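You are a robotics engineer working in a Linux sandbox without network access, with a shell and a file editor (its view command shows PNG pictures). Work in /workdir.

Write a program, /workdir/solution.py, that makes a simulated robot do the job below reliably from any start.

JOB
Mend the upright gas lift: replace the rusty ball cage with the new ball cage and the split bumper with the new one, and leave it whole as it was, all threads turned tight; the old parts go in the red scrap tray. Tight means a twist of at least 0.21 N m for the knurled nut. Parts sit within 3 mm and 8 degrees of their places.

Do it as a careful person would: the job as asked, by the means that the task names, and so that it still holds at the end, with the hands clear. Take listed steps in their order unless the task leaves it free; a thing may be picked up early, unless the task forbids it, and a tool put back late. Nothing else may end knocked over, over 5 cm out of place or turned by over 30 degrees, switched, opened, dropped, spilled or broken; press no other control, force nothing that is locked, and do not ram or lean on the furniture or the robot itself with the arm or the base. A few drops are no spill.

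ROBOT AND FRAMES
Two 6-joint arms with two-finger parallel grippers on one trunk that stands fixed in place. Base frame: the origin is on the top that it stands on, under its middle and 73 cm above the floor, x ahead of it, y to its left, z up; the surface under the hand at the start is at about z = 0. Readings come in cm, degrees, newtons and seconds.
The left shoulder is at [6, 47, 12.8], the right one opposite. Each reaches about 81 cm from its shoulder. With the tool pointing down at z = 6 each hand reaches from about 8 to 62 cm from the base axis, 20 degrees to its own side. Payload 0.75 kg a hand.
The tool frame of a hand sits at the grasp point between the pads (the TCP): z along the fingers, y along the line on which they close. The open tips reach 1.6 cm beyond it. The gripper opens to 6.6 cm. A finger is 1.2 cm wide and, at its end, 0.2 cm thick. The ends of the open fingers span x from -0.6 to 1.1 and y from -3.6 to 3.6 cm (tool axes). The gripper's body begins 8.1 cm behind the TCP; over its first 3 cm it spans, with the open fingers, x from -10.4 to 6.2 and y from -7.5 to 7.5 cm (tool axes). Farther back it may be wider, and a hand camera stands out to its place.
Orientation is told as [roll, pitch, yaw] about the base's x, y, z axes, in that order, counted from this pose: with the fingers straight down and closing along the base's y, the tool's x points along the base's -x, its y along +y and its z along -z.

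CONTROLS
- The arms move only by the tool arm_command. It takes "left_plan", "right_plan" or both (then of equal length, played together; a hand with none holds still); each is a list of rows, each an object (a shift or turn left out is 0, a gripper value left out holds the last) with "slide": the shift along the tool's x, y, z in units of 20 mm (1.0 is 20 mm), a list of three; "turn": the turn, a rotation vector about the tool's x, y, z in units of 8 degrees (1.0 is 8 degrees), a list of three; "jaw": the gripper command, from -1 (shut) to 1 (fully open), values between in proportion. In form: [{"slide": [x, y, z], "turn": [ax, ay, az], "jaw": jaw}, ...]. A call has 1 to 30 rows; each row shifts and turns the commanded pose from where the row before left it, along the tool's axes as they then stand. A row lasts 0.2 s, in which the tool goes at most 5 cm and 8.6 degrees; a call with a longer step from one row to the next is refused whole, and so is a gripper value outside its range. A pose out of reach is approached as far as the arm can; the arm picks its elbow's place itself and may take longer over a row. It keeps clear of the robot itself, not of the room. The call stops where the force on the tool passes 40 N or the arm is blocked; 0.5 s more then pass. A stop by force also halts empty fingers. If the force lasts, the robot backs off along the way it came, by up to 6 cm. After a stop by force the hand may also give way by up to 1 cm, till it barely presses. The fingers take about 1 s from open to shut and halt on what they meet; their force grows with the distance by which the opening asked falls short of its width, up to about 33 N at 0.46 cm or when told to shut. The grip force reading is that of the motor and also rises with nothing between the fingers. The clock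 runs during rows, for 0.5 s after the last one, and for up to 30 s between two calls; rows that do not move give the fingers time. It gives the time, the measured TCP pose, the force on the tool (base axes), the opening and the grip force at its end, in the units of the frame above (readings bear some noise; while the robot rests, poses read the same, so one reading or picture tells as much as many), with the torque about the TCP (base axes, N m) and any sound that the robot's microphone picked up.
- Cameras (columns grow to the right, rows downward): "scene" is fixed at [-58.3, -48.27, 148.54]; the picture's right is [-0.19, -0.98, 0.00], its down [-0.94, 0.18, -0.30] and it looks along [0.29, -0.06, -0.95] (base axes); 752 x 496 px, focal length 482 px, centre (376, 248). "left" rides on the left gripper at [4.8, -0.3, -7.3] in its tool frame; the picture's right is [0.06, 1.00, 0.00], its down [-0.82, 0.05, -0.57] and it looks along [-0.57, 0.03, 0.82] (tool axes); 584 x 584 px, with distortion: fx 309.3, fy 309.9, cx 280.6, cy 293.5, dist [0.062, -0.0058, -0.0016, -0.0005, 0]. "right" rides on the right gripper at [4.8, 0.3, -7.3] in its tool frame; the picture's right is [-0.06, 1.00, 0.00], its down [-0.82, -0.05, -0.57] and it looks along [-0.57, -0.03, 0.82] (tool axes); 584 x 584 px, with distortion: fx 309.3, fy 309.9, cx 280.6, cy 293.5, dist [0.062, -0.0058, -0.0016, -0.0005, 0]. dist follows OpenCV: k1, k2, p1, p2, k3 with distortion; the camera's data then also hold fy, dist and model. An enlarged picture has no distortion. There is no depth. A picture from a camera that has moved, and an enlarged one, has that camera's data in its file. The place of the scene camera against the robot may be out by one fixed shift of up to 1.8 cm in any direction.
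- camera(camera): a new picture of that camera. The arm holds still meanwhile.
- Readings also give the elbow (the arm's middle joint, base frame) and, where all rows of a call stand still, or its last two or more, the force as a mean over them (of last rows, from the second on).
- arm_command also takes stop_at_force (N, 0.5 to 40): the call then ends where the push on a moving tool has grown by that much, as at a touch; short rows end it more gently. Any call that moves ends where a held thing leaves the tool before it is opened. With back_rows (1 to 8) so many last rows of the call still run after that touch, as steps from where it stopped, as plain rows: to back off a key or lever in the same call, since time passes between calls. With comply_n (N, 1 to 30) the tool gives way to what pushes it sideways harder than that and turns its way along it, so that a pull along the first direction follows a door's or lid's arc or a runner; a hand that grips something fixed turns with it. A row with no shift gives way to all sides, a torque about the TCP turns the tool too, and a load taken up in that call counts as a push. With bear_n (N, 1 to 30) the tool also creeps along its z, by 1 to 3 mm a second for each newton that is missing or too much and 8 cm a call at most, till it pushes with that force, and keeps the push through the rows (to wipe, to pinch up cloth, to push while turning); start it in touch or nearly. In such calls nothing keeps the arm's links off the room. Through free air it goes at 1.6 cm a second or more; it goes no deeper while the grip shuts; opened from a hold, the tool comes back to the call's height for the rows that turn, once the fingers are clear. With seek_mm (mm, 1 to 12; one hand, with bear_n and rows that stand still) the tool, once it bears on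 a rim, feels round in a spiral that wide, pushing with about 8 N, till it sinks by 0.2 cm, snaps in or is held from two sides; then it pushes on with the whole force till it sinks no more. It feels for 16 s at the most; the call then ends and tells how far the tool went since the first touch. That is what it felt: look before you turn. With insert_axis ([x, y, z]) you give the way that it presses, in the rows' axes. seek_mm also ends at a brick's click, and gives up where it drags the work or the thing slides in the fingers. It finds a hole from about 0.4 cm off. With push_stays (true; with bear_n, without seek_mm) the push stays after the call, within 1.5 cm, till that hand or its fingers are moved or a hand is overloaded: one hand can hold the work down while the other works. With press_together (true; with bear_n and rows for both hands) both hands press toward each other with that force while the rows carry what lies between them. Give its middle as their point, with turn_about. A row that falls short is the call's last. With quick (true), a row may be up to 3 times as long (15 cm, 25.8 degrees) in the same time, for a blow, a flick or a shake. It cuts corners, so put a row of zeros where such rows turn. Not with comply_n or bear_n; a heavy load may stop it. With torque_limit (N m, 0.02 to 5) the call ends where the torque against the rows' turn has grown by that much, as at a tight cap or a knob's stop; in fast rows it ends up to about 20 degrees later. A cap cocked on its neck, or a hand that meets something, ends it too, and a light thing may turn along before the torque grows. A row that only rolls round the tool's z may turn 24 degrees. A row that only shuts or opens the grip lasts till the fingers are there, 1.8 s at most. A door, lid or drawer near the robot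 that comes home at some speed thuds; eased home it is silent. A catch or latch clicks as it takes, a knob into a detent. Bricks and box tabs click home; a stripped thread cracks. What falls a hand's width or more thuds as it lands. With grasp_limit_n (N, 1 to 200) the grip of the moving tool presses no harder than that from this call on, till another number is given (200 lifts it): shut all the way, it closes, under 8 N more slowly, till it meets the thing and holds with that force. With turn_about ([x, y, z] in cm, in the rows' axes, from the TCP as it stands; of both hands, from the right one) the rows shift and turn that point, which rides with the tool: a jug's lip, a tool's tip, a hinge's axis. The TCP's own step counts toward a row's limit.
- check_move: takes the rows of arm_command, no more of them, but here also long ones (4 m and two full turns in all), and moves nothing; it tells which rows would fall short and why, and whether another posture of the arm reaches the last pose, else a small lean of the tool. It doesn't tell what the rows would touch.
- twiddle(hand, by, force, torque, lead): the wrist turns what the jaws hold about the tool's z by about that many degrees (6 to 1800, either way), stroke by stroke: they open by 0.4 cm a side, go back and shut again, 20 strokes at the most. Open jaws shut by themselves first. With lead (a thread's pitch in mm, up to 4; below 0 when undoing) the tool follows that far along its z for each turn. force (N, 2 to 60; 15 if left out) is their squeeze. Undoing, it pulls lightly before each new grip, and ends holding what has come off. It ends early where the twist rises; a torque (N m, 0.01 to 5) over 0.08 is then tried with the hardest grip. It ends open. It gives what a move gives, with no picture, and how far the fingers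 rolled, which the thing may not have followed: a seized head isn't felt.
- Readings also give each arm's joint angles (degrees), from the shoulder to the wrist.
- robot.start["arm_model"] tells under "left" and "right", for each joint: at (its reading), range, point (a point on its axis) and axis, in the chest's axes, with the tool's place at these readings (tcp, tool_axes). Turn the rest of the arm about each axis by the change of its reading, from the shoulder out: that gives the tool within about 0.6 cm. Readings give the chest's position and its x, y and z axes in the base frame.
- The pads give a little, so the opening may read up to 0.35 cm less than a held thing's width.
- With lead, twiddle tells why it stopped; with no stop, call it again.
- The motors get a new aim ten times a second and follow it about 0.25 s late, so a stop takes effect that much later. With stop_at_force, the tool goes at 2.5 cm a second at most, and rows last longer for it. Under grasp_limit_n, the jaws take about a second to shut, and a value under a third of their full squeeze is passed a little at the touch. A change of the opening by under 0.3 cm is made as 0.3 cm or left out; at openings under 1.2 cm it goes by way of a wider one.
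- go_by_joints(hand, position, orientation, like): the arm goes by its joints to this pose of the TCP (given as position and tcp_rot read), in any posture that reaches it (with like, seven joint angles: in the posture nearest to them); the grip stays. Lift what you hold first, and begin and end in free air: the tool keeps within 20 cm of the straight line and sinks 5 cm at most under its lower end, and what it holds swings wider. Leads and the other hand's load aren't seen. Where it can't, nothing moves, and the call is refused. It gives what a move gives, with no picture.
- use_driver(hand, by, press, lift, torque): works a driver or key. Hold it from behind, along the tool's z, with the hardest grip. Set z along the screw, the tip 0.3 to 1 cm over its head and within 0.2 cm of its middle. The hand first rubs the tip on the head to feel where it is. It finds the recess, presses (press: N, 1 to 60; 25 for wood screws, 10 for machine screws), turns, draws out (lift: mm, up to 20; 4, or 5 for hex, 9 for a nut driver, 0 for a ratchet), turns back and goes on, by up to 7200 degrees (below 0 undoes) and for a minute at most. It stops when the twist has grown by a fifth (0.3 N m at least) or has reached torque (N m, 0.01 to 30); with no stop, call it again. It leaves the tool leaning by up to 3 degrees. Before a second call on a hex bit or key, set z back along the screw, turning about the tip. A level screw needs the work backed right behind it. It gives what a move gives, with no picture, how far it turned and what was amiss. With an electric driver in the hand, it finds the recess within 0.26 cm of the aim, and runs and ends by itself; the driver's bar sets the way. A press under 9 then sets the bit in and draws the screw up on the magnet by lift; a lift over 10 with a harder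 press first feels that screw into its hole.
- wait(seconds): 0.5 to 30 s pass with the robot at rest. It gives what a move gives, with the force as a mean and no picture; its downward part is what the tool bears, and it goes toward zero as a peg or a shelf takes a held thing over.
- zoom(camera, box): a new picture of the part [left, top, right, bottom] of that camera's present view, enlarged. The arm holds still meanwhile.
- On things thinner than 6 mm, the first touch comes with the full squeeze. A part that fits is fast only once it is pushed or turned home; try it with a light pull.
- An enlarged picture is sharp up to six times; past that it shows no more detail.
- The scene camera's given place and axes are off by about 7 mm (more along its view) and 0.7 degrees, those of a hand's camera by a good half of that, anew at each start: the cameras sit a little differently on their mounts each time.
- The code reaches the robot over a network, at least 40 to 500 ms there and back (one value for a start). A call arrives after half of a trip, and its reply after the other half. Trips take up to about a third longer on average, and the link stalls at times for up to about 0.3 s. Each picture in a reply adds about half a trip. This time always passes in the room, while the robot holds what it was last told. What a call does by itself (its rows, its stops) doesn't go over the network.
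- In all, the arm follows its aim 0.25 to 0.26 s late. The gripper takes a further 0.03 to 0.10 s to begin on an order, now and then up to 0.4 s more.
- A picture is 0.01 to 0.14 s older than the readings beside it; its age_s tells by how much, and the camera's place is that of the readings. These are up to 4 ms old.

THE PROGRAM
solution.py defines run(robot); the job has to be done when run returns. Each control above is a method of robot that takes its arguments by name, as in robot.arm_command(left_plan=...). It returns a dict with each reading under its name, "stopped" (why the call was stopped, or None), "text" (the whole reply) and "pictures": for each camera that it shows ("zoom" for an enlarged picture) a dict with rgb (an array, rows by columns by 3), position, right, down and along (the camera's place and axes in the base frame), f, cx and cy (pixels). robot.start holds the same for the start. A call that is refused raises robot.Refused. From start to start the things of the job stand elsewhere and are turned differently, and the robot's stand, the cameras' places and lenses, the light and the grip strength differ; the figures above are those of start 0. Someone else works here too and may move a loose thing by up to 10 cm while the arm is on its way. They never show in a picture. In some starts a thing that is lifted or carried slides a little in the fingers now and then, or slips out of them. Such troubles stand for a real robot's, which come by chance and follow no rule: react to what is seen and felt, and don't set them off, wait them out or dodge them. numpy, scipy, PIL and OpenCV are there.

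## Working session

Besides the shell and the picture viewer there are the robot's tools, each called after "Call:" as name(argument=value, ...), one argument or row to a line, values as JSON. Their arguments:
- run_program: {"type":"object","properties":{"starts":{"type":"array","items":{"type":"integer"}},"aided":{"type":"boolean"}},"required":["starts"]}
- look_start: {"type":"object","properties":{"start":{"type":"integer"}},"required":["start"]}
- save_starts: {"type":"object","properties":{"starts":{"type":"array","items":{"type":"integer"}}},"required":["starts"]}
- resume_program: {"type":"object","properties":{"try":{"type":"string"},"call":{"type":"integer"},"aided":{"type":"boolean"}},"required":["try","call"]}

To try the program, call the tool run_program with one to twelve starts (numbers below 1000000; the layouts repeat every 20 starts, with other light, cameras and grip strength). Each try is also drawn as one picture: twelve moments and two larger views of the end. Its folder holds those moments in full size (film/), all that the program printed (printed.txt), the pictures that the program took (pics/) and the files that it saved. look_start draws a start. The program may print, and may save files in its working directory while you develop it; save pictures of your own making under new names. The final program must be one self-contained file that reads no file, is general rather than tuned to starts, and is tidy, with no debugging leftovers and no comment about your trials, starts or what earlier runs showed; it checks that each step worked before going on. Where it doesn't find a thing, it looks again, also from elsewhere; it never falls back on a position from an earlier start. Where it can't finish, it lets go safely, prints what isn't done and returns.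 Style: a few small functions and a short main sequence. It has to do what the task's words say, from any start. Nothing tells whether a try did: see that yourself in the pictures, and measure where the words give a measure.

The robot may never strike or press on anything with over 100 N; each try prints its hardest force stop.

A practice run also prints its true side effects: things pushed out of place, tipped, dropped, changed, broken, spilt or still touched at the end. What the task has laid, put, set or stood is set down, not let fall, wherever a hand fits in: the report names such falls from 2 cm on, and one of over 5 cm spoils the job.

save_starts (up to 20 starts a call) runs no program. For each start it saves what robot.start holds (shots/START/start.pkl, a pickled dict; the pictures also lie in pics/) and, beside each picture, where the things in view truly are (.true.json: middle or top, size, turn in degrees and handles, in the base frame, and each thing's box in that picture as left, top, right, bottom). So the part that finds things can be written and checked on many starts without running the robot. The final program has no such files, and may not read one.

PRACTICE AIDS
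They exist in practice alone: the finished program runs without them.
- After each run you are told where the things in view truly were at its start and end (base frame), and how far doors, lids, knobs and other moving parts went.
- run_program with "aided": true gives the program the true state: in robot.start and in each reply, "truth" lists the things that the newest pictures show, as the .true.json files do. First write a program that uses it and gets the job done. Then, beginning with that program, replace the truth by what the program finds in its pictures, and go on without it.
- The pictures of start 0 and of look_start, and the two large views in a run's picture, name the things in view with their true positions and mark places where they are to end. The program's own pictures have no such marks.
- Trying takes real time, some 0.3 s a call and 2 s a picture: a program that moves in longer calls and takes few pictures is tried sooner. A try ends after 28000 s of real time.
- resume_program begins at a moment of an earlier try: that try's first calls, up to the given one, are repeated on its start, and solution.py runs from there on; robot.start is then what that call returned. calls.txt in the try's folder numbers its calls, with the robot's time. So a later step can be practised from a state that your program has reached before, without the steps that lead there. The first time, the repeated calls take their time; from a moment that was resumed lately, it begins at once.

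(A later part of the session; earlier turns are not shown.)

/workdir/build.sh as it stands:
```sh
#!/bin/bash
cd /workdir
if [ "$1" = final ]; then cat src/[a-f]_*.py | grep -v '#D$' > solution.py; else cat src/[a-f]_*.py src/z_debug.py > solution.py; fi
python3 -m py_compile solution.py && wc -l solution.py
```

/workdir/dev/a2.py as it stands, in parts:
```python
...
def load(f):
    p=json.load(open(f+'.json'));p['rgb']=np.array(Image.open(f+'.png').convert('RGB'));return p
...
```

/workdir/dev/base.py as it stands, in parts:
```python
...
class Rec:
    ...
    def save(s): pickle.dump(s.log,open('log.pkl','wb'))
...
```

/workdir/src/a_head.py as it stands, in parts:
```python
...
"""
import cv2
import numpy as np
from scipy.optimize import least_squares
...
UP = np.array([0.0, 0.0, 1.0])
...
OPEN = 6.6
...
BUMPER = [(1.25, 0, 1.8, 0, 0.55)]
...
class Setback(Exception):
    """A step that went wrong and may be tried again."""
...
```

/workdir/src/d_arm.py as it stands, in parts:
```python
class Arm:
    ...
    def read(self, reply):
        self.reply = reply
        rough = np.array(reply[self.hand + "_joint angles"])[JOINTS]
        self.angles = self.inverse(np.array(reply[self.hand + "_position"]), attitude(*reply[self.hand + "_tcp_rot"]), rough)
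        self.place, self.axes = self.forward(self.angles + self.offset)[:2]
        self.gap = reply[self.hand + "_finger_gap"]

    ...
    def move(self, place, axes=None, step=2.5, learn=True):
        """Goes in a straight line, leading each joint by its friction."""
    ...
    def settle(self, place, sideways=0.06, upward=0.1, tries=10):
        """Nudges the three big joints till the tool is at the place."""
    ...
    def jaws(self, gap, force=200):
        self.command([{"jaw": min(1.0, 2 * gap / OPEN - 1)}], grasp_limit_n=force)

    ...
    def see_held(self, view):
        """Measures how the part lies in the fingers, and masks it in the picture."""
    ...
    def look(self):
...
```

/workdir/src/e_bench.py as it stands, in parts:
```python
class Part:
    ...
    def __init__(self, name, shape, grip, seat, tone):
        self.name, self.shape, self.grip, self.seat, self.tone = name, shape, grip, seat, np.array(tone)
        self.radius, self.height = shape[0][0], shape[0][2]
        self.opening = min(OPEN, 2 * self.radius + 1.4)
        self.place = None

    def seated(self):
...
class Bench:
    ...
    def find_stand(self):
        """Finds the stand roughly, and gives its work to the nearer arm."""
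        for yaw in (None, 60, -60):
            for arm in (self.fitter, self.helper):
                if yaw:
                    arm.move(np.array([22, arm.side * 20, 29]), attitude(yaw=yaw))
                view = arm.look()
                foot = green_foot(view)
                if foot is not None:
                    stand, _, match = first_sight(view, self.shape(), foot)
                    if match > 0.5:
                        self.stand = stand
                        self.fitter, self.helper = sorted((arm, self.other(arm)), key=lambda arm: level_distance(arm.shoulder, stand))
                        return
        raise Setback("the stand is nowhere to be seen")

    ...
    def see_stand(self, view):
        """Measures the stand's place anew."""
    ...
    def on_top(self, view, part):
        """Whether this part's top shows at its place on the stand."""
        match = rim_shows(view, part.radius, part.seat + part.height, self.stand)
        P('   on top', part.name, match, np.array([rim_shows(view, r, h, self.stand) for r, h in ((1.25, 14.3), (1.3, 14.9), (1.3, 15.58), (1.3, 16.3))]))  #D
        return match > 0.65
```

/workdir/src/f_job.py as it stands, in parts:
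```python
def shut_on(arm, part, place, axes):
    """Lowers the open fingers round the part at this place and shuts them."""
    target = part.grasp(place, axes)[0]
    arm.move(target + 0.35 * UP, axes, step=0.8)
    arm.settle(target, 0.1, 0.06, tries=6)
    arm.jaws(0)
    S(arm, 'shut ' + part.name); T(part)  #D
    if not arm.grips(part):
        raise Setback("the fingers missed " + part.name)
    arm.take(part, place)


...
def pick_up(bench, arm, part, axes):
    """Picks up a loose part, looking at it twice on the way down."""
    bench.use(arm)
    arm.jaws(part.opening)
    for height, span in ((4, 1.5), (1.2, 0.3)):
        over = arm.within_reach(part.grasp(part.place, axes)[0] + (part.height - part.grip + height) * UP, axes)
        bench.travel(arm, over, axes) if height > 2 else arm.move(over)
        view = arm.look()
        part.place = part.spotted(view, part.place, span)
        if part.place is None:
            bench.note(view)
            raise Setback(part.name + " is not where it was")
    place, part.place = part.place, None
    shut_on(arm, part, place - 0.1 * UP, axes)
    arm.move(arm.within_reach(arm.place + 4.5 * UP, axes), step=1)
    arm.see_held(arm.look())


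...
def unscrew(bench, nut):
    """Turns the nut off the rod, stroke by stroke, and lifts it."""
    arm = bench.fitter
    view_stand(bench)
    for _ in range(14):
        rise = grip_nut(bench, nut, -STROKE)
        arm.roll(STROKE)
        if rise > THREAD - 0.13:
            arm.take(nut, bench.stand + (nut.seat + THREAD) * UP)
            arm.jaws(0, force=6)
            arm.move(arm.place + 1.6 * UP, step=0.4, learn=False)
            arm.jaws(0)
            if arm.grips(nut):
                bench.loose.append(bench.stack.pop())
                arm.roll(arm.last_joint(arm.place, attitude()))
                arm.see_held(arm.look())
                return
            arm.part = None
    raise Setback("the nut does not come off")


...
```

```bash
cd /workdir && python3 - <<'E'
import pickle
L=pickle.load(open('runs/014_start8/log.pkl','rb'))
for i in list(range(212,226))+list(range(234,242)):
    n,k,o=L[i]
    if n!='camera': print(i,n,{a:(b if not a.endswith('plan') else (len(b),b[0].get('jaw'))) for a,b in k.items()},o['left_finger_gap'],o['left_grip_force'],o['right_finger_gap'],o['right_grip_force'])
E
python3 - <<'E'
from PIL import Image
ims=[Image.open('/workdir/runs/014_start8/dbg/%03d.jpg'%i).crop((150,150,450,450)).resize((600,600),Image.LANCZOS) for i in (211,218,233,310)]
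o=Image.new('RGB',(1200,1200))
for i,m in enumerate(ims): o.paste(m,(i%2*600,i//2*600))
o.save('/workdir/m.png')
E
```

```text
212 arm_command {'left_plan': (11, None)} 3.98 0.0 3.95 0.1
213 arm_command {'left_plan': (2, None)} 3.98 0.1 3.95 0.0
214 arm_command {'left_plan': (2, None)} 3.98 0.0 3.95 0.0
215 arm_command {'left_plan': (1, -1.0), 'grasp_limit_n': 200} 2.38 33.3 3.95 0.0
216 arm_command {'left_plan': (15, None)} 2.38 32.7 3.95 0.1
217 arm_command {'left_plan': (3, None)} 2.38 33.1 3.95 0.0
219 arm_command {'left_plan': (12, None)} 2.38 33.7 3.95 0.0
220 arm_command {'left_plan': (9, None)} 2.38 32.9 3.95 0.1
222 arm_command {'left_plan': (6, None)} 2.38 32.7 3.95 0.1
223 arm_command {'left_plan': (3, None)} 2.38 32.8 3.95 0.0
224 arm_command {'left_plan': (1, 0.18181818181818188), 'grasp_limit_n': 200} 3.88 0.1 3.95 0.0
225 arm_command {'left_plan': (6, None)} 3.88 0.0 3.95 0.1
234 arm_command {'right_plan': (6, None)} 3.88 0.1 3.95 0.1
235 arm_command {'right_plan': (2, None)} 3.88 0.0 3.95 0.0
236 arm_command {'right_plan': (2, None)} 3.88 0.0 3.95 0.0
237 arm_command {'right_plan': (2, None)} 3.88 0.2 3.95 0.0
238 arm_command {'right_plan': (1, -1.0), 'grasp_limit_n': 200} 3.88 0.1 2.0 33.2
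239 arm_command {'right_plan': (1, 0.21212121212121215), 'grasp_limit_n': 200} 3.88 0.1 4.0 0.1
240 arm_command {'right_plan': (6, None)} 3.88 0.0 4.0 0.0
241 arm_command {'right_plan': (11, None)} 3.88 0.2 4.0 0.0
```

View /workdir/m.png

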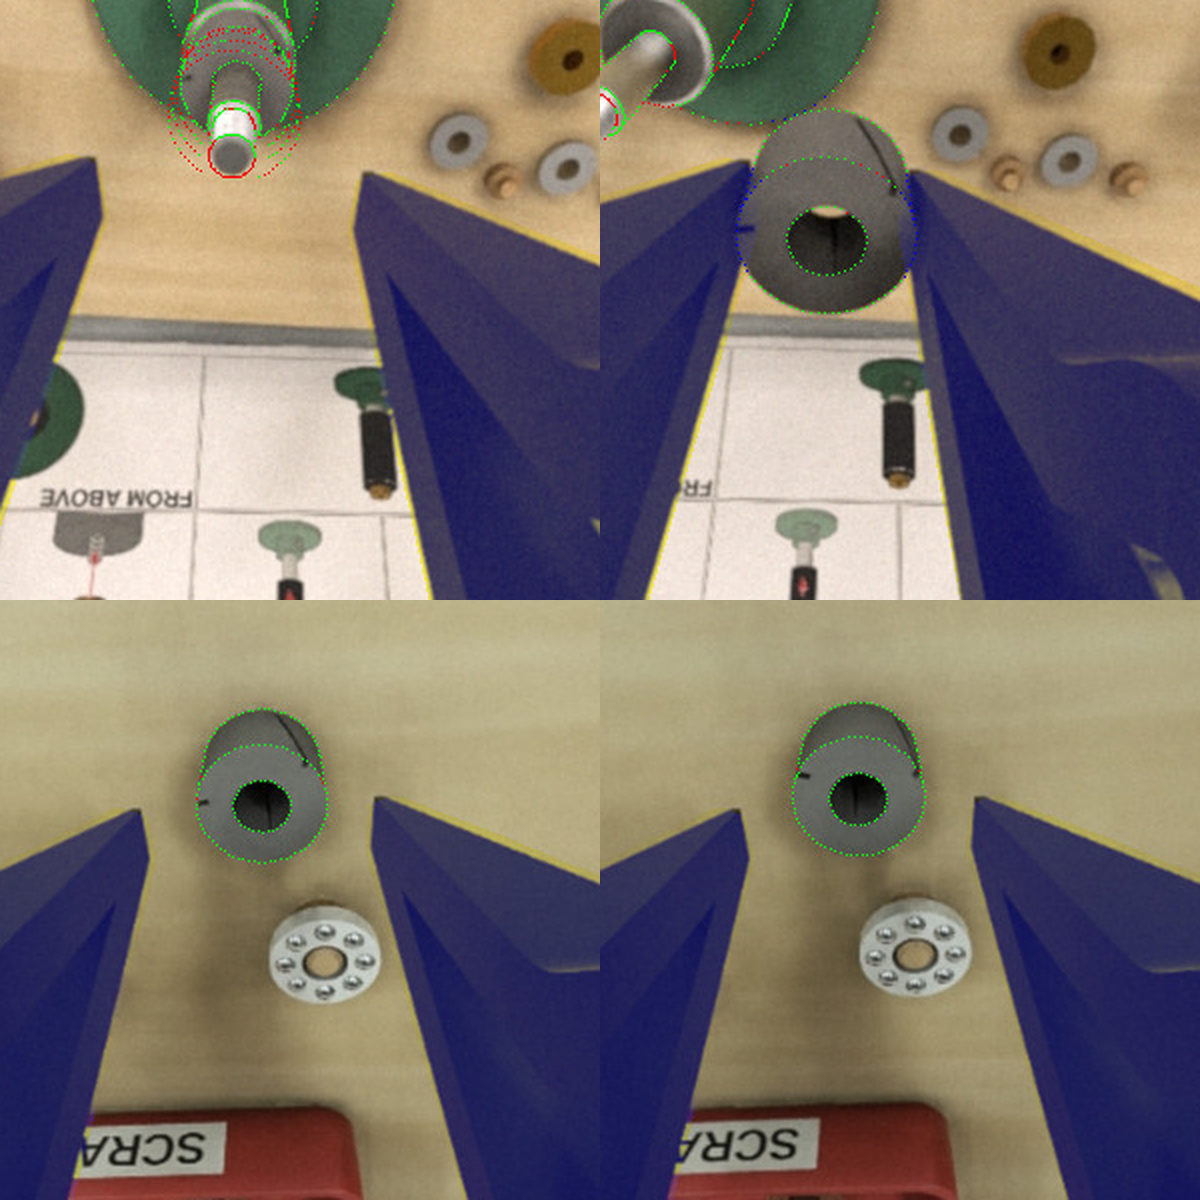

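```bash
cd /workdir && python3 - <<'E'
def sub(p,a,b,n=1):
    s=open(p).read(); assert a in s,(p,a); open(p,'w').write(s.replace(a,b))
sub('src/e_bench.py','''        self.opening = min(OPEN, 2 * self.radius + 1.4)
''','''        self.opening = min(OPEN, 2 * self.radius + 1.4)
        self.squeeze = 8 if shape is BUMPER else 200
''')
sub('src/f_job.py','''    arm.settle(target, 0.1, 0.06, tries=6)
    arm.jaws(0)
''','''    arm.settle(target, 0.1, 0.06, tries=6)
    arm.jaws(0, part.squeeze)
''')
sub('src/f_job.py','''    view = arm.look()
    arm.see_held(view)
    bench.see_stand(view)
    if bench.stack and not bench.on_top(view, bench.stack[-1]):
        raise Setback(bench.stack[-1].name + " came off too")
''','''    arm.see_held(arm.look())
''')
sub('src/f_job.py','''            arm.move(arm.place + 1.6 * UP, step=0.4, learn=False)
''','''            with suppress(Setback):
                arm.move(arm.place + 1.6 * UP, step=0.4, learn=False)
''')
sub('src/a_head.py','import cv2\n','from contextlib import suppress\n\nimport cv2\n')
E
./build.sh
```

```text
1073 solution.py
```

Call:
run_program(
  starts=[8,0,4,12],
  aided=true,
)

```text
start 8: the program crashed; ended at 730 s after 391 calls; force stops 4, the hardest at 43 N; side effects: lift board is still touched; picture: runs/015_start8/film.png
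truly, at the start (base frame, cm): new bumper middle [26.5, -6.0, 2.9], turned -90.0 degrees; new ball cage middle [26.5, 1.0, 2.4], turned -90.0 degrees; outer tube middle [30.5, 14.0, 12.6], turned -90.0 degrees; knurled nut middle [30.5, 14.0, 18.6], turned -90.0 degrees; red scrap tray top [38.5, -5.0, 1.6], turned -90.0 degrees; piston stand middle [30.5, 14.0, 10.3], turned -90.0 degrees; red scrap tray middle [38.5, -5.0, 2.7], turned -90.0 degrees; repair kit board middle [33.5, 14.0, 1.4], turned -90.0 degrees; gas lift leaflet middle [60.4, 13.0, 13.3], turned -88.0 degrees
truly, at the end (base frame, cm): new bumper middle [30.9, 13.8, 14.6], turned -147.0 degrees; bearing washer middle [37.9, 31.0, 1.5], turned -124.0 degrees; new ball cage middle [26.8, 0.9, 2.4], turned -91.0 degrees; bearing washer middle [37.2, 24.1, 1.5], turned -105.0 degrees; outer tube middle [30.2, 39.5, 6.6], turned 23.0 degrees; knurled nut middle [33.2, 27.6, 1.9], turned -70.0 degrees; rusty ball cage middle [37.8, -3.1, 2.0], turned -92.0 degrees; split bumper middle [37.7, -7.2, 2.5], turned -114.0 degrees; red scrap tray top [38.7, -5.2, 1.6], turned -91.0 degrees; repair kit board middle [33.9, 13.8, 1.4], turned -91.0 degrees; piston stand middle [30.9, 13.9, 10.3], turned -90.0 degrees; gas lift leaflet middle [60.4, 13.0, 13.3], turned -88.0 degrees; red scrap tray middle [38.7, -5.2, 2.7], turned -91.0 degrees
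Traceback (most recent call last):
  File "solution.py", line 1071, in run
    try: _run(REC)
         ~~~~^^^^^
  File "solution.py", line 1017, in run
    persist(fit_part, bench, part)
    ~~~~~~~^^^^^^^^^^^^^^^^^^^^^^^
  File "solution.py", line 981, in persist
    return step(bench, *details)
  File "solution.py", line 887, in fit_part
    put_on(bench, part, part.seat + 0.05)
    ~~~~~~^^^^^^^^^^^^^^^^^^^^^^^^^^^^^^^
  File "solution.py", line 874, in put_on
    fetch(bench, bench.fitter, part)
    ~~~~~^^^^^^^^^^^^^^^^^^^^^^^^^^^
  File "solution.py", line 807, in fetch
    pick_up(bench, arm, part, pose[1])
    ~~~~~~~^^^^^^^^^^^^^^^^^^^^^^^^^^^
  File "solution.py", line 771, in pick_up
    shut_on(arm, part, place - 0.1 * UP, axes)
    ~~~~~~~^^^^^^^^^^^^^^^^^^^^^^^^^^^^^^^^^^^
  File "solution.py", line 719, in shut_on
    arm.settle(target, 0.1, 0.06, tries=6)
    ~~~~~~~~~~^^^^^^^^^^^^^^^^^^^^^^^^^^^^
  File "solution.py", line 428, in settle
    self.send([np.r_[(goal + self.sag + way * self.FRICTION)[:3], self.aim[3:]]] * 2)
    ~~~~~~~~~^^^^^^^^^^^^^^^^^^^^^^^^^^^^^^^^^^^^^^^^^^^^^^^^^^^^^^^^^^^^^^^^^^^^^^^^
  File "solution.py", line 394, in send
    raise Setback(self.reply["stopped"])
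<run_path>.Setback: stopped in row 2 (left hand): the force on the tool passed its limit at 40 N (the readings are from after the stop); the commanded pose is now the measured one

start 0: the program crashed; ended at 608 s after 450 calls; force stops 0; side effects: none; picture: runs/015_start0/film.png
truly, at the start (base frame, cm): new bumper middle [26.5, -11.0, 2.9], turned -90.0 degrees; new ball cage middle [26.5, -4.0, 2.4], turned -90.0 degrees; outer tube middle [30.5, 9.0, 12.6], turned -90.0 degrees; knurled nut middle [30.5, 9.0, 18.6], turned -90.0 degrees; red scrap tray top [38.5, -10.0, 1.6], turned -90.0 degrees; piston stand middle [30.5, 9.0, 10.3], turned -90.0 degrees; repair kit board middle [33.5, 9.0, 1.4], turned -90.0 degrees; red scrap tray middle [38.5, -10.0, 2.7], turned -90.0 degrees; gas lift leaflet middle [61.3, 7.7, 13.3], turned -88.0 degrees
truly, at the end (base frame, cm): new bumper middle [30.5, 8.9, 14.6], turned -93.0 degrees; bearing washer middle [30.5, 8.9, 15.8], turned -91.0 degrees; new ball cage middle [30.5, 9.0, 16.5], turned -89.0 degrees; bearing washer middle [36.3, 19.5, 1.5], turned -90.0 degrees; outer tube middle [29.7, 34.8, 6.6], turned -90.0 degrees; knurled nut middle [32.1, 22.9, 1.9], turned -52.0 degrees; rusty ball cage middle [37.3, -8.1, 2.0], turned -90.0 degrees; split bumper middle [37.9, -12.1, 2.5], turned -90.0 degrees; red scrap tray top [38.5, -10.0, 1.6], turned -90.0 degrees; piston stand middle [30.5, 9.0, 10.3], turned -90.0 degrees; repair kit board middle [33.5, 9.0, 1.4], turned -90.0 degrees; red scrap tray middle [38.5, -10.0, 2.7], turned -90.0 degrees; gas lift leaflet middle [61.3, 7.7, 13.3], turned -88.0 degrees
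Traceback (most recent call last):
  File "solution.py", line 1071, in run
    try: _run(REC)
         ~~~~^^^^^
  File "solution.py", line 1017, in run
    persist(fit_part, bench, part)
    ~~~~~~~^^^^^^^^^^^^^^^^^^^^^^^
  File "solution.py", line 981, in persist
    return step(bench, *details)
  File "solution.py", line 890, in fit_part
    raise Setback(part.name + " does not sit in its place")
<run_path>.Setback: the new ball cage does not sit in its place

start 4: the program crashed; ended at 239 s after 162 calls; force stops 0; side effects: none; picture: runs/015_start4/film.png
truly, at the start (base frame, cm): new bumper middle [26.5, -6.0, 2.9], turned -90.0 degrees; new ball cage middle [26.5, 1.0, 2.4], turned -90.0 degrees; outer tube middle [30.5, 14.0, 12.6], turned -90.0 degrees; knurled nut middle [30.5, 14.0, 18.6], turned -90.0 degrees; red scrap tray top [38.5, -5.0, 1.6], turned -90.0 degrees; piston stand middle [30.5, 14.0, 10.3], turned -90.0 degrees; red scrap tray middle [38.5, -5.0, 2.7], turned -90.0 degrees; repair kit board middle [33.5, 14.0, 1.4], turned -90.0 degrees; gas lift leaflet middle [60.8, 12.8, 13.3], turned -89.0 degrees
truly, at the end (base frame, cm): new bumper middle [26.5, -6.0, 2.9], turned -90.0 degrees; bearing washer middle [30.5, 14.0, 15.8], turned -90.0 degrees; new ball cage middle [26.5, 1.0, 2.4], turned -90.0 degrees; bearing washer middle [36.1, 24.0, 1.5], turned -89.0 degrees; outer tube middle [31.0, 38.2, 6.6], turned -90.0 degrees; knurled nut middle [32.6, 28.1, 1.9], turned -92.0 degrees; rusty ball cage middle [30.5, 13.9, 16.5], turned -90.0 degrees; split bumper middle [30.5, 14.0, 14.6], turned -90.0 degrees; red scrap tray top [38.5, -5.0, 1.6], turned -90.0 degrees; piston stand middle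 [30.5, 14.0, 10.3], turned -90.0 degrees; repair kit board middle [33.5, 14.0, 1.4], turned -90.0 degrees; red scrap tray middle [38.5, -5.0, 2.7], turned -90.0 degrees; gas lift leaflet middle [60.8, 12.8, 13.3], turned -89.0 degrees
Traceback (most recent call last):
  File "solution.py", line 1071, in run
    try: _run(REC)
         ~~~~^^^^^
  File "solution.py", line 1012, in run
    persist(take_off, bench, part, HANDOVER, bench.helper)
    ~~~~~~~^^^^^^^^^^^^^^^^^^^^^^^^^^^^^^^^^^^^^^^^^^^^^^^
  File "solution.py", line 981, in persist
    return step(bench, *details)
  File "solution.py", line 820, in take_off
    (unscrew if part.shape is NUT else lift_off)(bench, part)
    ~~~~~~~~~~~~~~~~~~~~~~~~~~~~~~~~~~~~~~~~~~~~^^^^^^^^^^^^^
  File "solution.py", line 750, in lift_off
    raise Setback(part.name + " is not on top of the stack")
<run_path>.Setback: the rusty ball cage is not on top of the stack

start 12: the program crashed; ended at 399 s after 217 calls; force stops 0; side effects: gl cage old is still touched; picture: runs/015_start12/film.png
truly, at the start (base frame, cm): new bumper middle [26.5, -6.0, 2.9], turned -90.0 degrees; new ball cage middle [26.5, 1.0, 2.4], turned -90.0 degrees; outer tube middle [30.5, 14.0, 12.6], turned -90.0 degrees; knurled nut middle [30.5, 14.0, 18.6], turned -90.0 degrees; red scrap tray top [38.5, -5.0, 1.6], turned -90.0 degrees; piston stand middle [30.5, 14.0, 10.3], turned -90.0 degrees; repair kit board middle [33.5, 14.0, 1.4], turned -90.0 degrees; red scrap tray middle [38.5, -5.0, 2.7], turned -90.0 degrees; gas lift leaflet middle [61.2, 12.0, 13.3], turned -91.0 degrees
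truly, at the end (base frame, cm): new bumper middle [26.5, -6.0, 2.9], turned -90.0 degrees; bearing washer middle [30.5, 14.0, 15.8], turned -90.0 degrees; new ball cage middle [26.5, 1.0, 2.4], turned -90.0 degrees; outer tube middle [32.2, 39.6, 6.6], turned -90.0 degrees; knurled nut middle [32.8, 28.1, 1.9], turned -98.0 degrees; rusty ball cage middle [34.9, -4.9, 15.1], turned -90.0 degrees; split bumper middle [30.5, 14.0, 14.6], turned -90.0 degrees; red scrap tray middle [38.5, -5.0, 2.7], turned -90.0 degrees; piston stand middle [30.5, 14.0, 10.3], turned -90.0 degrees; repair kit board middle [33.5, 14.0, 1.4], turned -90.0 degrees; gas lift leaflet middle [61.2, 12.0, 13.3], turned -91.0 degrees
Traceback (most recent call last):
  File "solution.py", line 1071, in run
    try: _run(REC)
         ~~~~^^^^^
  File "solution.py", line 1013, in run
    persist(scrap, bench, part, 1 if part is old_cage else -1)
    ~~~~~~~^^^^^^^^^^^^^^^^^^^^^^^^^^^^^^^^^^^^^^^^^^^^^^^^^^^
  File "solution.py", line 981, in persist
    return step(bench, *details)
  File "solution.py", line 837, in scrap
    raise Setback("the scrap tray is not where it was")
<run_path>.Setback: the scrap tray is not where it was
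```

```bash
cd /workdir; grep -n "STEP fit_part" runs/015_start8/out.txt | head -2; awk '/STEP fit_part/{f=1} f' runs/015_start8/out.txt | cut -c1-200 | head -90
```

```text
120:STEP fit_part the new bumper
147:STEP fit_part the lower washer
STEP fit_part the new bumper
   spotted? the new bumper [26.08 -6.52 1.94] 0.95 tone [ 0.24 0.21 -0.51] dist 15
   spotted? the new bumper [26.08 -6.51 2.03] 0.95 tone [ 0.16 0.09 -0.72] dist 12
   unsettled [ 0.07 -0.28 0.49]
shut the new bumper #269 t523 l [26.19 -6.15 4.25] [ 0.5 -0. 49.5] gap 2.27 F [-2.3, 5.2, -0.6] Mz 0.10
      truth [([26.4, -5.9, 3.0], -96.0, 0)] stand [([30.5, 14.0, 10.3], -90.0, 0)]
   held the new bumper [ 0.24 -0.02 2.36] lean [-1.4 0.81] 0.82
   held the new bumper [ 0.28 -0.04 2.32] lean [-1.76 1.79] 0.81
   stand [30.35 13.54 0.96] 0.79
   held the new bumper [ 0.27 -0.04 2.33] lean [-1.76 1.78] 0.81
   stand [30.31 13.52 1. ] 0.88
lined up #277 t538 l [30.47 13.49 21.91] [ 1.4 -1.7 -0.1] gap 2.27 F [0.0, -0.2, 3.7] Mz 0.15
      truth [([30.4, 14.0, 20.7], -146.0, 1)] stand [([30.5, 14.0, 10.3], -90.0, 0)]
     lower 17.85 [ 0.07 -0.02 0.19] [1.3, -0.8, 4.2]
     lower 17.30 [0.07 0. 0.04] [6.9, -9.6, 2.6]
     lower 16.75 [0.07 0.02 0.05] [6.3, -8.5, 2.5]
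     lower 16.20 [ 0.01 -0.02 0.33] [2.1, -3.2, 3.4]
     lower 15.65 [-0.02 -0.01 0.08] [-0.1, 0.4, 2.5]
     lower 15.10 [-0. -0. 0.11] [0.8, -0.4, 3.7]
     lower 14.55 [-0.01 -0.01 0.12] [0.9, -0.4, 4.3]
     lower 14.00 [ 0.03 -0.02 0.1 ] [-1.4, 2.2, 3.1]
     lower 13.45 [-0.01 -0.03 0.18] [-0.4, 0.5, 5.1]
     lower 12.90 [0.06 0.01 0.18] [-0.5, -0.8, 4.6]
     lower 12.55 [ 0. -0.02 0.13] [1.4, 0.1, 2.0]
      truth [([30.5, 13.9, 14.8], -146.0, 1)] stand [([30.5, 14.0, 10.3], -90.0, 0)]
   stand [30.3 13.54 1. ] 0.76
   on top the new bumper 0.79 [0.79 0.24 0.32 0.31]
STEP fit_part the lower washer
   spotted? the lower washer [37.62 29.38 1.08] 0.86 tone [-0.45 -0.34 -0.1 ] dist 14
   spotted? the lower washer [37.56 29.37 1.15] 0.91 tone [-0.38 -0.28 -0.04] dist 11
   unsettled [-0.15 0.28 -0.66]
shut the lower washer #306 t580 l [37.84 28.49 2.76] [-1.2 0.7 -9.6] gap 0.00 F [-2.5, -6.1, 13.4] Mz 0.03
      truth [([37.9, 30.7, 1.5], -105.0, 0), ([36.7, 24.3, 1.5], -104.0, 0)] stand [([30.5, 14.0, 10.3], -90.0, 0)]
SETBACK #306 the fingers missed the lower washer
STEP fit_part the lower washer
   spotted? the lower washer [37.75 30.75 0.54] 0.94 tone [-0.19 -0.09 0.13] dist 36
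   spotted? the lower washer [37.3 30.77 1.14] 0.89 tone [-0.47 -0.36 -0.12] dist 13
   spotted? the lower washer [37.28 30.79 1.14] 0.88 tone [-0.48 -0.37 -0.14] dist 11
  #322 arm_command STOPPED stopped in row 2 (left hand): the force on the tool passed its limit at 40 N (the readings are from after the stop); the commanded pose is now the measured one
  #322 arm_command {'stops so far': '1, the hardest at 40 N', 'stopped in row 2 (left hand)': 'the force on the tool passed its limit at 40 N (the readings are from after the stop); the commanded pose
SETBACK #322 stopped in row 2 (left hand): the force on the tool passed its limit at 40 N (the readings are from after the stop); the commanded pose is now the measured one
  #323 arm_command {'stops so far': '1, the hardest at 40 N'}
  #324 arm_command {'stops so far': '1, the hardest at 40 N'}
STEP fit_part the lower washer
  #325 arm_command {'stops so far': '1, the hardest at 40 N'}
  #326 arm_command {'stops so far': '1, the hardest at 40 N'}
   spotted? the lower washer [37.63 30.7 0.77] 0.95 tone [-0.15 -0.06 0.16] dist 35
  #328 arm_command {'stops so far': '1, the hardest at 40 N'}
  #329 arm_command {'stops so far': '1, the hardest at 40 N'}
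  #330 arm_command {'stops so far': '1, the hardest at 40 N'}
   spotted? the lower washer [37.31 30.79 1.12] 0.86 tone [-0.45 -0.34 -0.1 ] dist 13
  #332 arm_command {'stops so far': '1, the hardest at 40 N'}
   spotted? the lower washer [37.29 30.79 1.16] 0.87 tone [-0.4 -0.3 -0.06] dist 11
  #334 arm_command {'stops so far': '1, the hardest at 40 N'}
  #335 arm_command {'stops so far': '1, the hardest at 40 N'}
  #336 arm_command {'stops so far': '1, the hardest at 40 N'}
  #337 arm_command {'stops so far': '1, the hardest at 40 N'}
  #338 arm_command {'stops so far': '1, the hardest at 40 N'}
  #339 arm_command {'stops so far': '1, the hardest at 40 N'}
  #340 arm_command {'stops so far': '1, the hardest at 40 N'}
   unsettled [-0.38 0.04 -0.66]
  #341 arm_command {'stops so far': '1, the hardest at 40 N'}
shut the lower washer #341 t647 l [38.26 32.17 3.54] [ 1.2 0.1 -8.8] gap 0.97 F [-5.4, 12.3, 31.0] Mz 0.11
      truth [([37.8, 31.0, 1.5], -124.0, 0), ([37.1, 24.2, 1.5], -105.0, 0)] stand [([30.9, 13.9, 10.3], -90.0, 0)]
SETBACK #341 the fingers missed the lower washer
  #342 arm_command {'stops so far': '1, the hardest at 40 N'}
  #343 arm_command {'stops so far': '1, the hardest at 40 N'}
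STEP fit_part the lower washer
  #344 arm_command {'stops so far': '1, the hardest at 40 N'}
  #345 arm_command {'stops so far': '1, the hardest at 40 N'}
   spotted? the lower washer [38.26 30.43 0.65] 0.93 tone [-0.12 -0.02 0.2 ] dist 36
  #347 arm_command {'stops so far': '1, the hardest at 40 N'}
  #348 arm_command {'stops so far': '1, the hardest at 40 N'}
  #349 arm_command {'stops so far': '1, the hardest at 40 N'}
   spotted? the lower washer [37.76 30.56 1.14] 0.85 tone [-0.39 -0.28 -0.04] dist 13
  #351 arm_command {'stops so far': '1, the hardest at 40 N'}
   spotted? the lower washer [37.71 30.55 1.17] 0.86 tone [-0.37 -0.26 -0.03] dist 11
  #353 arm_command {'stops so far': '1, the hardest at 40 N'}
  #354 arm_command {'stops so far': '1, the hardest at 40 N'}
  #355 arm_command {'stops so far': '1, the hardest at 40 N'}
  #356 arm_command {'stops so far': '1, the hardest at 40 N'}
  #357 arm_command {'stops so far': '1, the hardest at 40 N'}
  #358 arm_command STOPPED stopped in row 2 (left hand): the force on the tool passed its limit at 41 N (the readings are from after the stop); the commanded pose is now the measured one
  #358 arm_command {'stops so far': '2, the hardest at 41 N', 'stopped in row 2 (left hand)': 'the force on the tool passed its limit at 41 N (the readings are from after the stop); the commanded pose
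SETBACK #358 stopped in row 2 (left hand): the force on the tool passed its limit at 41 N (the readings are from after the stop); the commanded pose is now the measured one
  #359 arm_command {'stops so far': '2, the hardest at 41 N'}
  #360 arm_command {'stops so far': '2, the hardest at 41 N'}
STEP fit_part the lower washer
  #361 arm_command {'stops so far': '2, the hardest at 41 N'}
  #362 arm_command {'stops so far': '2, the hardest at 41 N'}
```

```bash
cd /workdir && awk '/STEP fit_part/{f=1} f' runs/015_start0/out.txt | cut -c1-200 | head -110; echo; grep -A30 "STEP take_off the rusty" runs/015_start4/out.txt | cut -c1-200| head -20; grep -A30 "STEP scrap the rusty" runs/015_start12/out.txt | cut -c1-200 | head -30
```

```text
STEP fit_part the new bumper
   spotted? the new bumper [ 25.82 -11.84 1.89] 0.97 tone [ 0.08 0.06 -0.68] dist 16
   spotted? the new bumper [ 25.76 -11.82 1.89] 0.97 tone [ 0.09 0.05 -0.74] dist 13
shut the new bumper #286 t423 r [ 26.07 -11.76 4.04] [-0.4 -0.1 0.5] gap 2.36 F [-0.3, -2.1, 1.8] Mz 0.09
      truth [([26.5, -11.0, 2.9], -90.0, 0)] stand [([30.5, 9.0, 10.3], -90.0, 0)]
   held the new bumper [0.25 0.03 2.23] lean [-0.72 -1.74] 0.85
   held the new bumper [ 0.23 -0. 2.24] lean [-0.4 -0.87] 0.83
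down the new bumper #293 t432 r [21.26 -6.03 3.31] [-0.9 -0.6 -0. ] gap 2.38 F [0.2, 2.1, 4.6] Mz 0.18
      truth [([21.7, -5.3, 2.1], -91.0, 1)] stand [([30.5, 9.0, 10.3], -90.0, 0)]
   spotted? the new bumper [20.87 -6.07 1.06] 0.97 tone [ 0.15 0.14 -0.6 ] dist 16
   spotted? the new bumper [20.88 -6.02 1.04] 0.99 tone [ 0.14 0.11 -0.66] dist 13
   unsettled [ 0.03 -0.05 -0.03]
shut the new bumper #311 t460 l [21.11 -5.91 3.26] [ 0.4 0.1 -0.1] gap 2.38 F [-0.9, 4.5, 0.1] Mz 0.00
      truth [([21.7, -5.2, 2.1], -93.0, 1)] stand [([30.5, 9.0, 10.3], -90.0, 0)]
   held the new bumper [0.17 0.01 2.31] lean [-0.25 -0.21] 0.83
   held the new bumper [ 0.18 -0.01 2.3 ] lean [-0.64 0.62] 0.85
   stand [30.03 7.97 0.95] 0.77
   held the new bumper [0.17 0.01 2.31] lean [-0.24 -0.25] 0.90
   stand [30.03 7.97 1.01] 0.91
lined up #321 t473 l [30.17 7.93 21.84] [-0.5 -0.4 -0.4] gap 2.38 F [-0.2, -1.9, -1.4] Mz 0.13
      truth [([30.5, 8.9, 20.7], -93.0, 0)] stand [([30.5, 9.0, 10.3], -90.0, 0)]
     lower 17.85 [-0.02 -0.08 -0.09] [4.2, -6.8, 3.1]
     lower 17.30 [-0.09 -0.07 -0.01] [8.1, -10.6, 4.3]
     lower 16.75 [-0.07 -0.06 0.06] [6.1, -10.8, 2.4]
     lower 16.20 [-0.06 0.07 -0.09] [2.2, -3.9, 0.1]
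     lower 15.65 [-0.04 0.03 -0.05] [1.3, -0.9, 3.1]
     lower 15.10 [-0.05 -0. 0.17] [0.5, -1.1, 3.3]
     lower 14.55 [-0.05 0.06 0.07] [1.2, -0.7, 3.3]
     lower 14.00 [-0.08 0.06 0.1 ] [0.0, -0.9, 3.5]
     lower 13.45 [-0.04 0.03 0.01] [1.0, -1.3, 2.2]
     lower 12.90 [-0.05 0.03 0.1 ] [1.0, -0.9, 2.6]
     lower 12.55 [-0.02 0.01 0.17] [0.0, -0.6, 3.2]
      truth [([30.5, 8.9, 14.9], -93.0, 1)] stand [([30.5, 9.0, 10.3], -90.0, 0)]
   stand [30.01 7.97 0.95] 0.77
   on top the new bumper 0.72 [0.72 0.25 0.18 0.13]
STEP fit_part the lower washer
   spotted? the lower washer [36.97 23.72 1.12] 0.94 tone [-0.49 -0.38 -0.14] dist 15
   spotted? the lower washer [36.93 23.76 1.17] 0.85 tone [-0.54 -0.43 -0.18] dist 12
   unsettled [-0.05 0.06 -0.43]
shut the lower washer #350 t505 l [37.29 23.47 2.82] [-0.2 0.7 10.2] gap 2.48 F [-4.0, 2.0, 7.1] Mz 0.10
      truth [([37.2, 24.5, 1.5], -80.0, 0), ([36.3, 19.5, 1.5], -90.0, 0)] stand [([30.5, 9.0, 10.3], -90.0, 0)]
   held the lower washer [0.29 0. 1.64] lean [ 0.72 -0.3 ] 0.95
   held the lower washer [0.28 0. 1.65] lean [ 0.73 -0.12] 0.97
   stand [30. 8. 0.98] 0.80
   held the lower washer [0.29 0.01 1.64] lean [ 0.35 -0.14] 0.97
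   stand [30. 7.96 0.99] 0.87
lined up #362 t519 l [30.32 7.93 21.13] [-0. 0.1 0.1] gap 2.48 F [1.2, -1.2, 1.0] Mz -0.13
      truth [([30.5, 8.9, 19.9], -90.0, 1), ([36.3, 19.5, 1.5], -90.0, 0)] stand [([30.5, 9.0, 10.3], -90.0, 0)]
     lower 17.85 [-0.05 -0.07 -0.08] [5.5, -10.7, 3.2]
     lower 17.30 [-0.06 -0.05 -0.24] [5.6, -11.9, 2.7]
     lower 16.75 [-0.03 -0.09 0.06] [4.8, -9.5, 4.8]
     lower 16.20 [-0.07 -0.02 0.56] [5.0, -8.2, 6.4]
      truth [([30.5, 8.9, 18.2], -90.0, 1), ([36.3, 19.5, 1.5], -90.0, 0)] stand [([30.5, 9.0, 10.3], -90.0, 0)]
SETBACK #366 the lower washer sticks on the rod
STEP fit_part the lower washer
   held the lower washer [0.29 0. 1.65] lean [ 0.61 -0.05] 0.99
   stand [30.03 7.97 0.95] 0.77
   held the lower washer [0.3 0.01 1.63] lean [ 0.24 -0.09] 0.97
   stand [30.03 7.96 0.99] 0.84
lined up #376 t534 l [30.33 7.92 21.17] [-0.2 -0.1 0.4] gap 2.48 F [6.0, -5.7, 0.7] Mz -0.15
      truth [([30.6, 8.9, 20.0], -90.0, 1), ([36.3, 19.5, 1.5], -90.0, 0)] stand [([30.5, 9.0, 10.3], -90.0, 0)]
     lower 17.85 [-0.02 -0.02 0.1 ] [0.0, -1.6, 3.4]
     lower 17.30 [ 0.03 -0.04 -0.03] [3.7, -7.3, 2.6]
     lower 16.75 [ 0. -0.03 0.07] [3.8, -8.2, 4.8]
     lower 16.20 [-0.03 0.01 0.59] [3.1, -6.2, 9.8]
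      truth [([30.6, 8.9, 18.2], -90.0, 1), ([36.3, 19.5, 1.5], -90.0, 0)] stand [([30.5, 9.0, 10.3], -90.0, 0)]
SETBACK #380 the lower washer sticks on the rod
STEP fit_part the lower washer
   held the lower washer [0.29 0. 1.65] lean [ 0.55 -0.09] 0.97
   stand [30.02 7.96 0.96] 0.76
   held the lower washer [0.29 0. 1.64] lean [ 0.28 -0.01] 0.98
   stand [30.02 7.97 0.97] 0.87
lined up #387 t546 l [30.29 7.93 21.03] [-0. 0.2 0.3] gap 2.48 F [-2.5, 2.3, -4.5] Mz -0.04
      truth [([30.5, 8.9, 19.8], -90.0, 0), ([36.3, 19.5, 1.5], -90.0, 0)] stand [([30.5, 9.0, 10.3], -90.0, 0)]
     lower 17.85 [-0.06 0.01 -0.18] [3.4, -5.8, 2.5]
     lower 17.30 [-0.06 0.02 -0.14] [4.9, -8.7, 2.7]
     lower 16.75 [-0.05 0.01 0. ] [7.0, -11.9, 2.6]
     lower 16.20 [-0.1 0.07 -0.21] [4.3, -7.1, 2.7]
     lower 15.65 [-0.03 0. 0.02] [3.4, -5.4, 2.7]
     lower 15.10 [-0.03 0.02 0.09] [4.1, -5.5, 2.4]
     lower 14.35 [-0.03 0. 0.16] [0.9, 0.1, 2.8]
      truth [([30.5, 8.9, 15.9], -90.0, 0), ([36.3, 19.5, 1.5], -90.0, 0)] stand [([30.5, 9.0, 10.3], -90.0, 0)]
   stand [30.05 7.97 0.93] 0.71
   on top the lower washer 0.81 [0.41 0.81 0.24 0.23]
STEP fit_part the new ball cage
   spotted? the new ball cage [25.73 -4.89 1.85] 0.89 tone [0.1 0.21 0.47] dist 16
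   spotted? the new ball cage [25.73 -4.86 1.84] 0.94 tone [0.08 0.19 0.43] dist 12
   unsettled [-0.03 0.15 -0.22]
shut the new ball cage #412 t571 l [26.07 -5.01 3.76] [ 0. -0.1 -0.5] gap 2.48 F [-0.4, 4.7, 0.5] Mz -0.04
      truth [([26.5, -4.1, 2.4], -90.0, 0)] stand [([30.5, 9.0, 10.3], -90.0, 0)]
   held the new ball cage [0.3 0.01 1.96] lean [ 0.56 -0.2 ] 0.89
   held the new ball cage [0.3 0.01 1.97] lean [ 0.34 -0.2 ] 0.93
   stand [30.05 7.98 0.94] 0.72
   held the new ball cage [0.3 0.01 1.97] lean [ 0.41 -0.1 ] 0.90
   stand [30. 7.97 1.01] 0.85
lined up #420 t582 l [30.35 7.96 21.52] [-0.1 0.3 -0.1] gap 2.48 F [0.6, -0.7, 3.5] Mz 0.14
      truth [([30.5, 9.0, 20.1], -90.0, 0)] stand [([30.5, 9.0, 10.3], -90.0, 0)]
     lower 17.85 [ 0.01 -0.06 -0.13] [8.1, -12.1, 2.5]
     lower 17.30 [ 0.03 0.09 -0.07] [5.9, -10.2, 2.7]
     lower 16.75 [ 0.01 -0. 0.01] [-1.8, 1.6, 1.7]
     lower 16.20 [-0.06 0.02 -0.11] [5.2, -7.3, 2.7]
     lower 15.65 [-0.04 0.05 -0.3 ] [5.6, -7.7, 3.2]
     lower 14.95 [-0.01 0.04 -0.04] [3.1, -4.8, 4.1]
      truth [([30.5, 9.0, 16.5], -89.0, 0)] stand [([30.5, 9.0, 10.3], -90.0, 0)]
   stand [30.01 7.98 0.99] 0.72
   on top the new ball cage 0.60 [0.59 0.72 0.6 0.31]
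SETBACK #430 the new ball cage does not sit in its place
STEP fit_part the new ball cage
   stand [30.04 7.99 0.97] 0.73
   on top the new ball cage 0.61 [0.49 0.61 0.61 0.28]

STEP take_off the rusty ball cage
   stand [29.5 13.91 0.96] 0.74
   on top the rusty ball cage 0.47 [0.23 0.5 0.47 0.29]
SETBACK #137 the rusty ball cage is not on top of the stack
STEP take_off the rusty ball cage
   stand [29.48 13.91 0.97] 0.75
   on top the rusty ball cage 0.47 [0.3 0.49 0.47 0.43]
SETBACK #142 the rusty ball cage is not on top of the stack
STEP take_off the rusty ball cage
   stand [29.46 13.9 0.98] 0.74
   on top the rusty ball cage 0.58 [0.33 0.53 0.58 0.36]
SETBACK #147 the rusty ball cage is not on top of the stack
STEP take_off the rusty ball cage
   stand [29.47 13.9 1. ] 0.74
   on top the rusty ball cage 0.61 [0.21 0.53 0.61 0.35]
SETBACK #152 the rusty ball cage is not on top of the stack
STEP take_off the rusty ball cage
   stand [29.48 13.92 0.96] 0.76
   on top the rusty ball cage 0.46 [0.29 0.45 0.46 0.37]
SETBACK #157 the rusty ball cage is not on top of the stack
STEP scrap the rusty ball cage
   spotted? the rusty ball cage [21.58 0.63 0.92] 0.91 tone [-0.36 -0.68 -0.71] dist 15
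   spotted? the rusty ball cage [21.61 0.58 0.95] 0.96 tone [-0.35 -0.66 -0.67] dist 12
shut the rusty ball cage #167 t316 r [21.91 0.5 2.69] [-0.6 -0. -0.1] gap 2.47 F [1.2, 6.6, 0.4] Mz -0.03
      truth [([21.2, 0.4, 1.6], -90.0, 0)] stand [([30.5, 14.0, 10.3], -90.0, 0)]
   held the rusty ball cage [ 0.26 -0.01 1.82] lean [ 1.3 -0.84] 0.80
tray None
SETBACK #172 the scrap tray is not where it was
STEP scrap the rusty ball cage
tray None
SETBACK #181 the scrap tray is not where it was
STEP scrap the rusty ball cage
tray None
SETBACK #190 the scrap tray is not where it was
STEP scrap the rusty ball cage
tray None
SETBACK #199 the scrap tray is not where it was
STEP scrap the rusty ball cage
tray None
SETBACK #208 the scrap tray is not where it was
STEP scrap the rusty ball cage
tray None
SETBACK #217 the scrap tray is not where it was
Traceback (most recent call last):
  File "solution.py", line 1071, in run
    try: _run(REC)
         ~~~~^^^^^
  File "solution.py", line 1013, in run
    persist(scrap, bench, part, 1 if part is old_cage else -1)
    ~~~~~~~^^^^^^^^^^^^^^^^^^^^^^^^^^^^^^^^^^^^^^^^^^^^^^^^^^^
```

```bash
cd /workdir && ls runs/015_start12/pics | tail -4; python3 - <<'E'
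from PIL import Image
import glob
fs=sorted(glob.glob('/workdir/runs/015_start4/pics/*left.png'))[-1:]+sorted(glob.glob('/workdir/runs/015_start0/pics/*left.png'))[-1:]
ims=[Image.open(f).convert('RGB').crop((185,100,365,280)).resize((584,584),Image.LANCZOS) for f in fs]
ims+=[Image.open('/workdir/runs/015_start4/dbg/137.jpg').crop((185,100,365,280)).resize((584,584),Image.NEAREST)]
ims+=[Image.open(sorted(glob.glob('/workdir/runs/015_start12/pics/*right.png'))[-1]).convert('RGB')]
o=Image.new('RGB',(1168,1168))
for i,m in enumerate(ims): o.paste(m,(i%2*584,i//2*584))
o.save('/workdir/m.png')
E
```

```text
254_right.json
254_right.png
257_right.json
257_right.png
```

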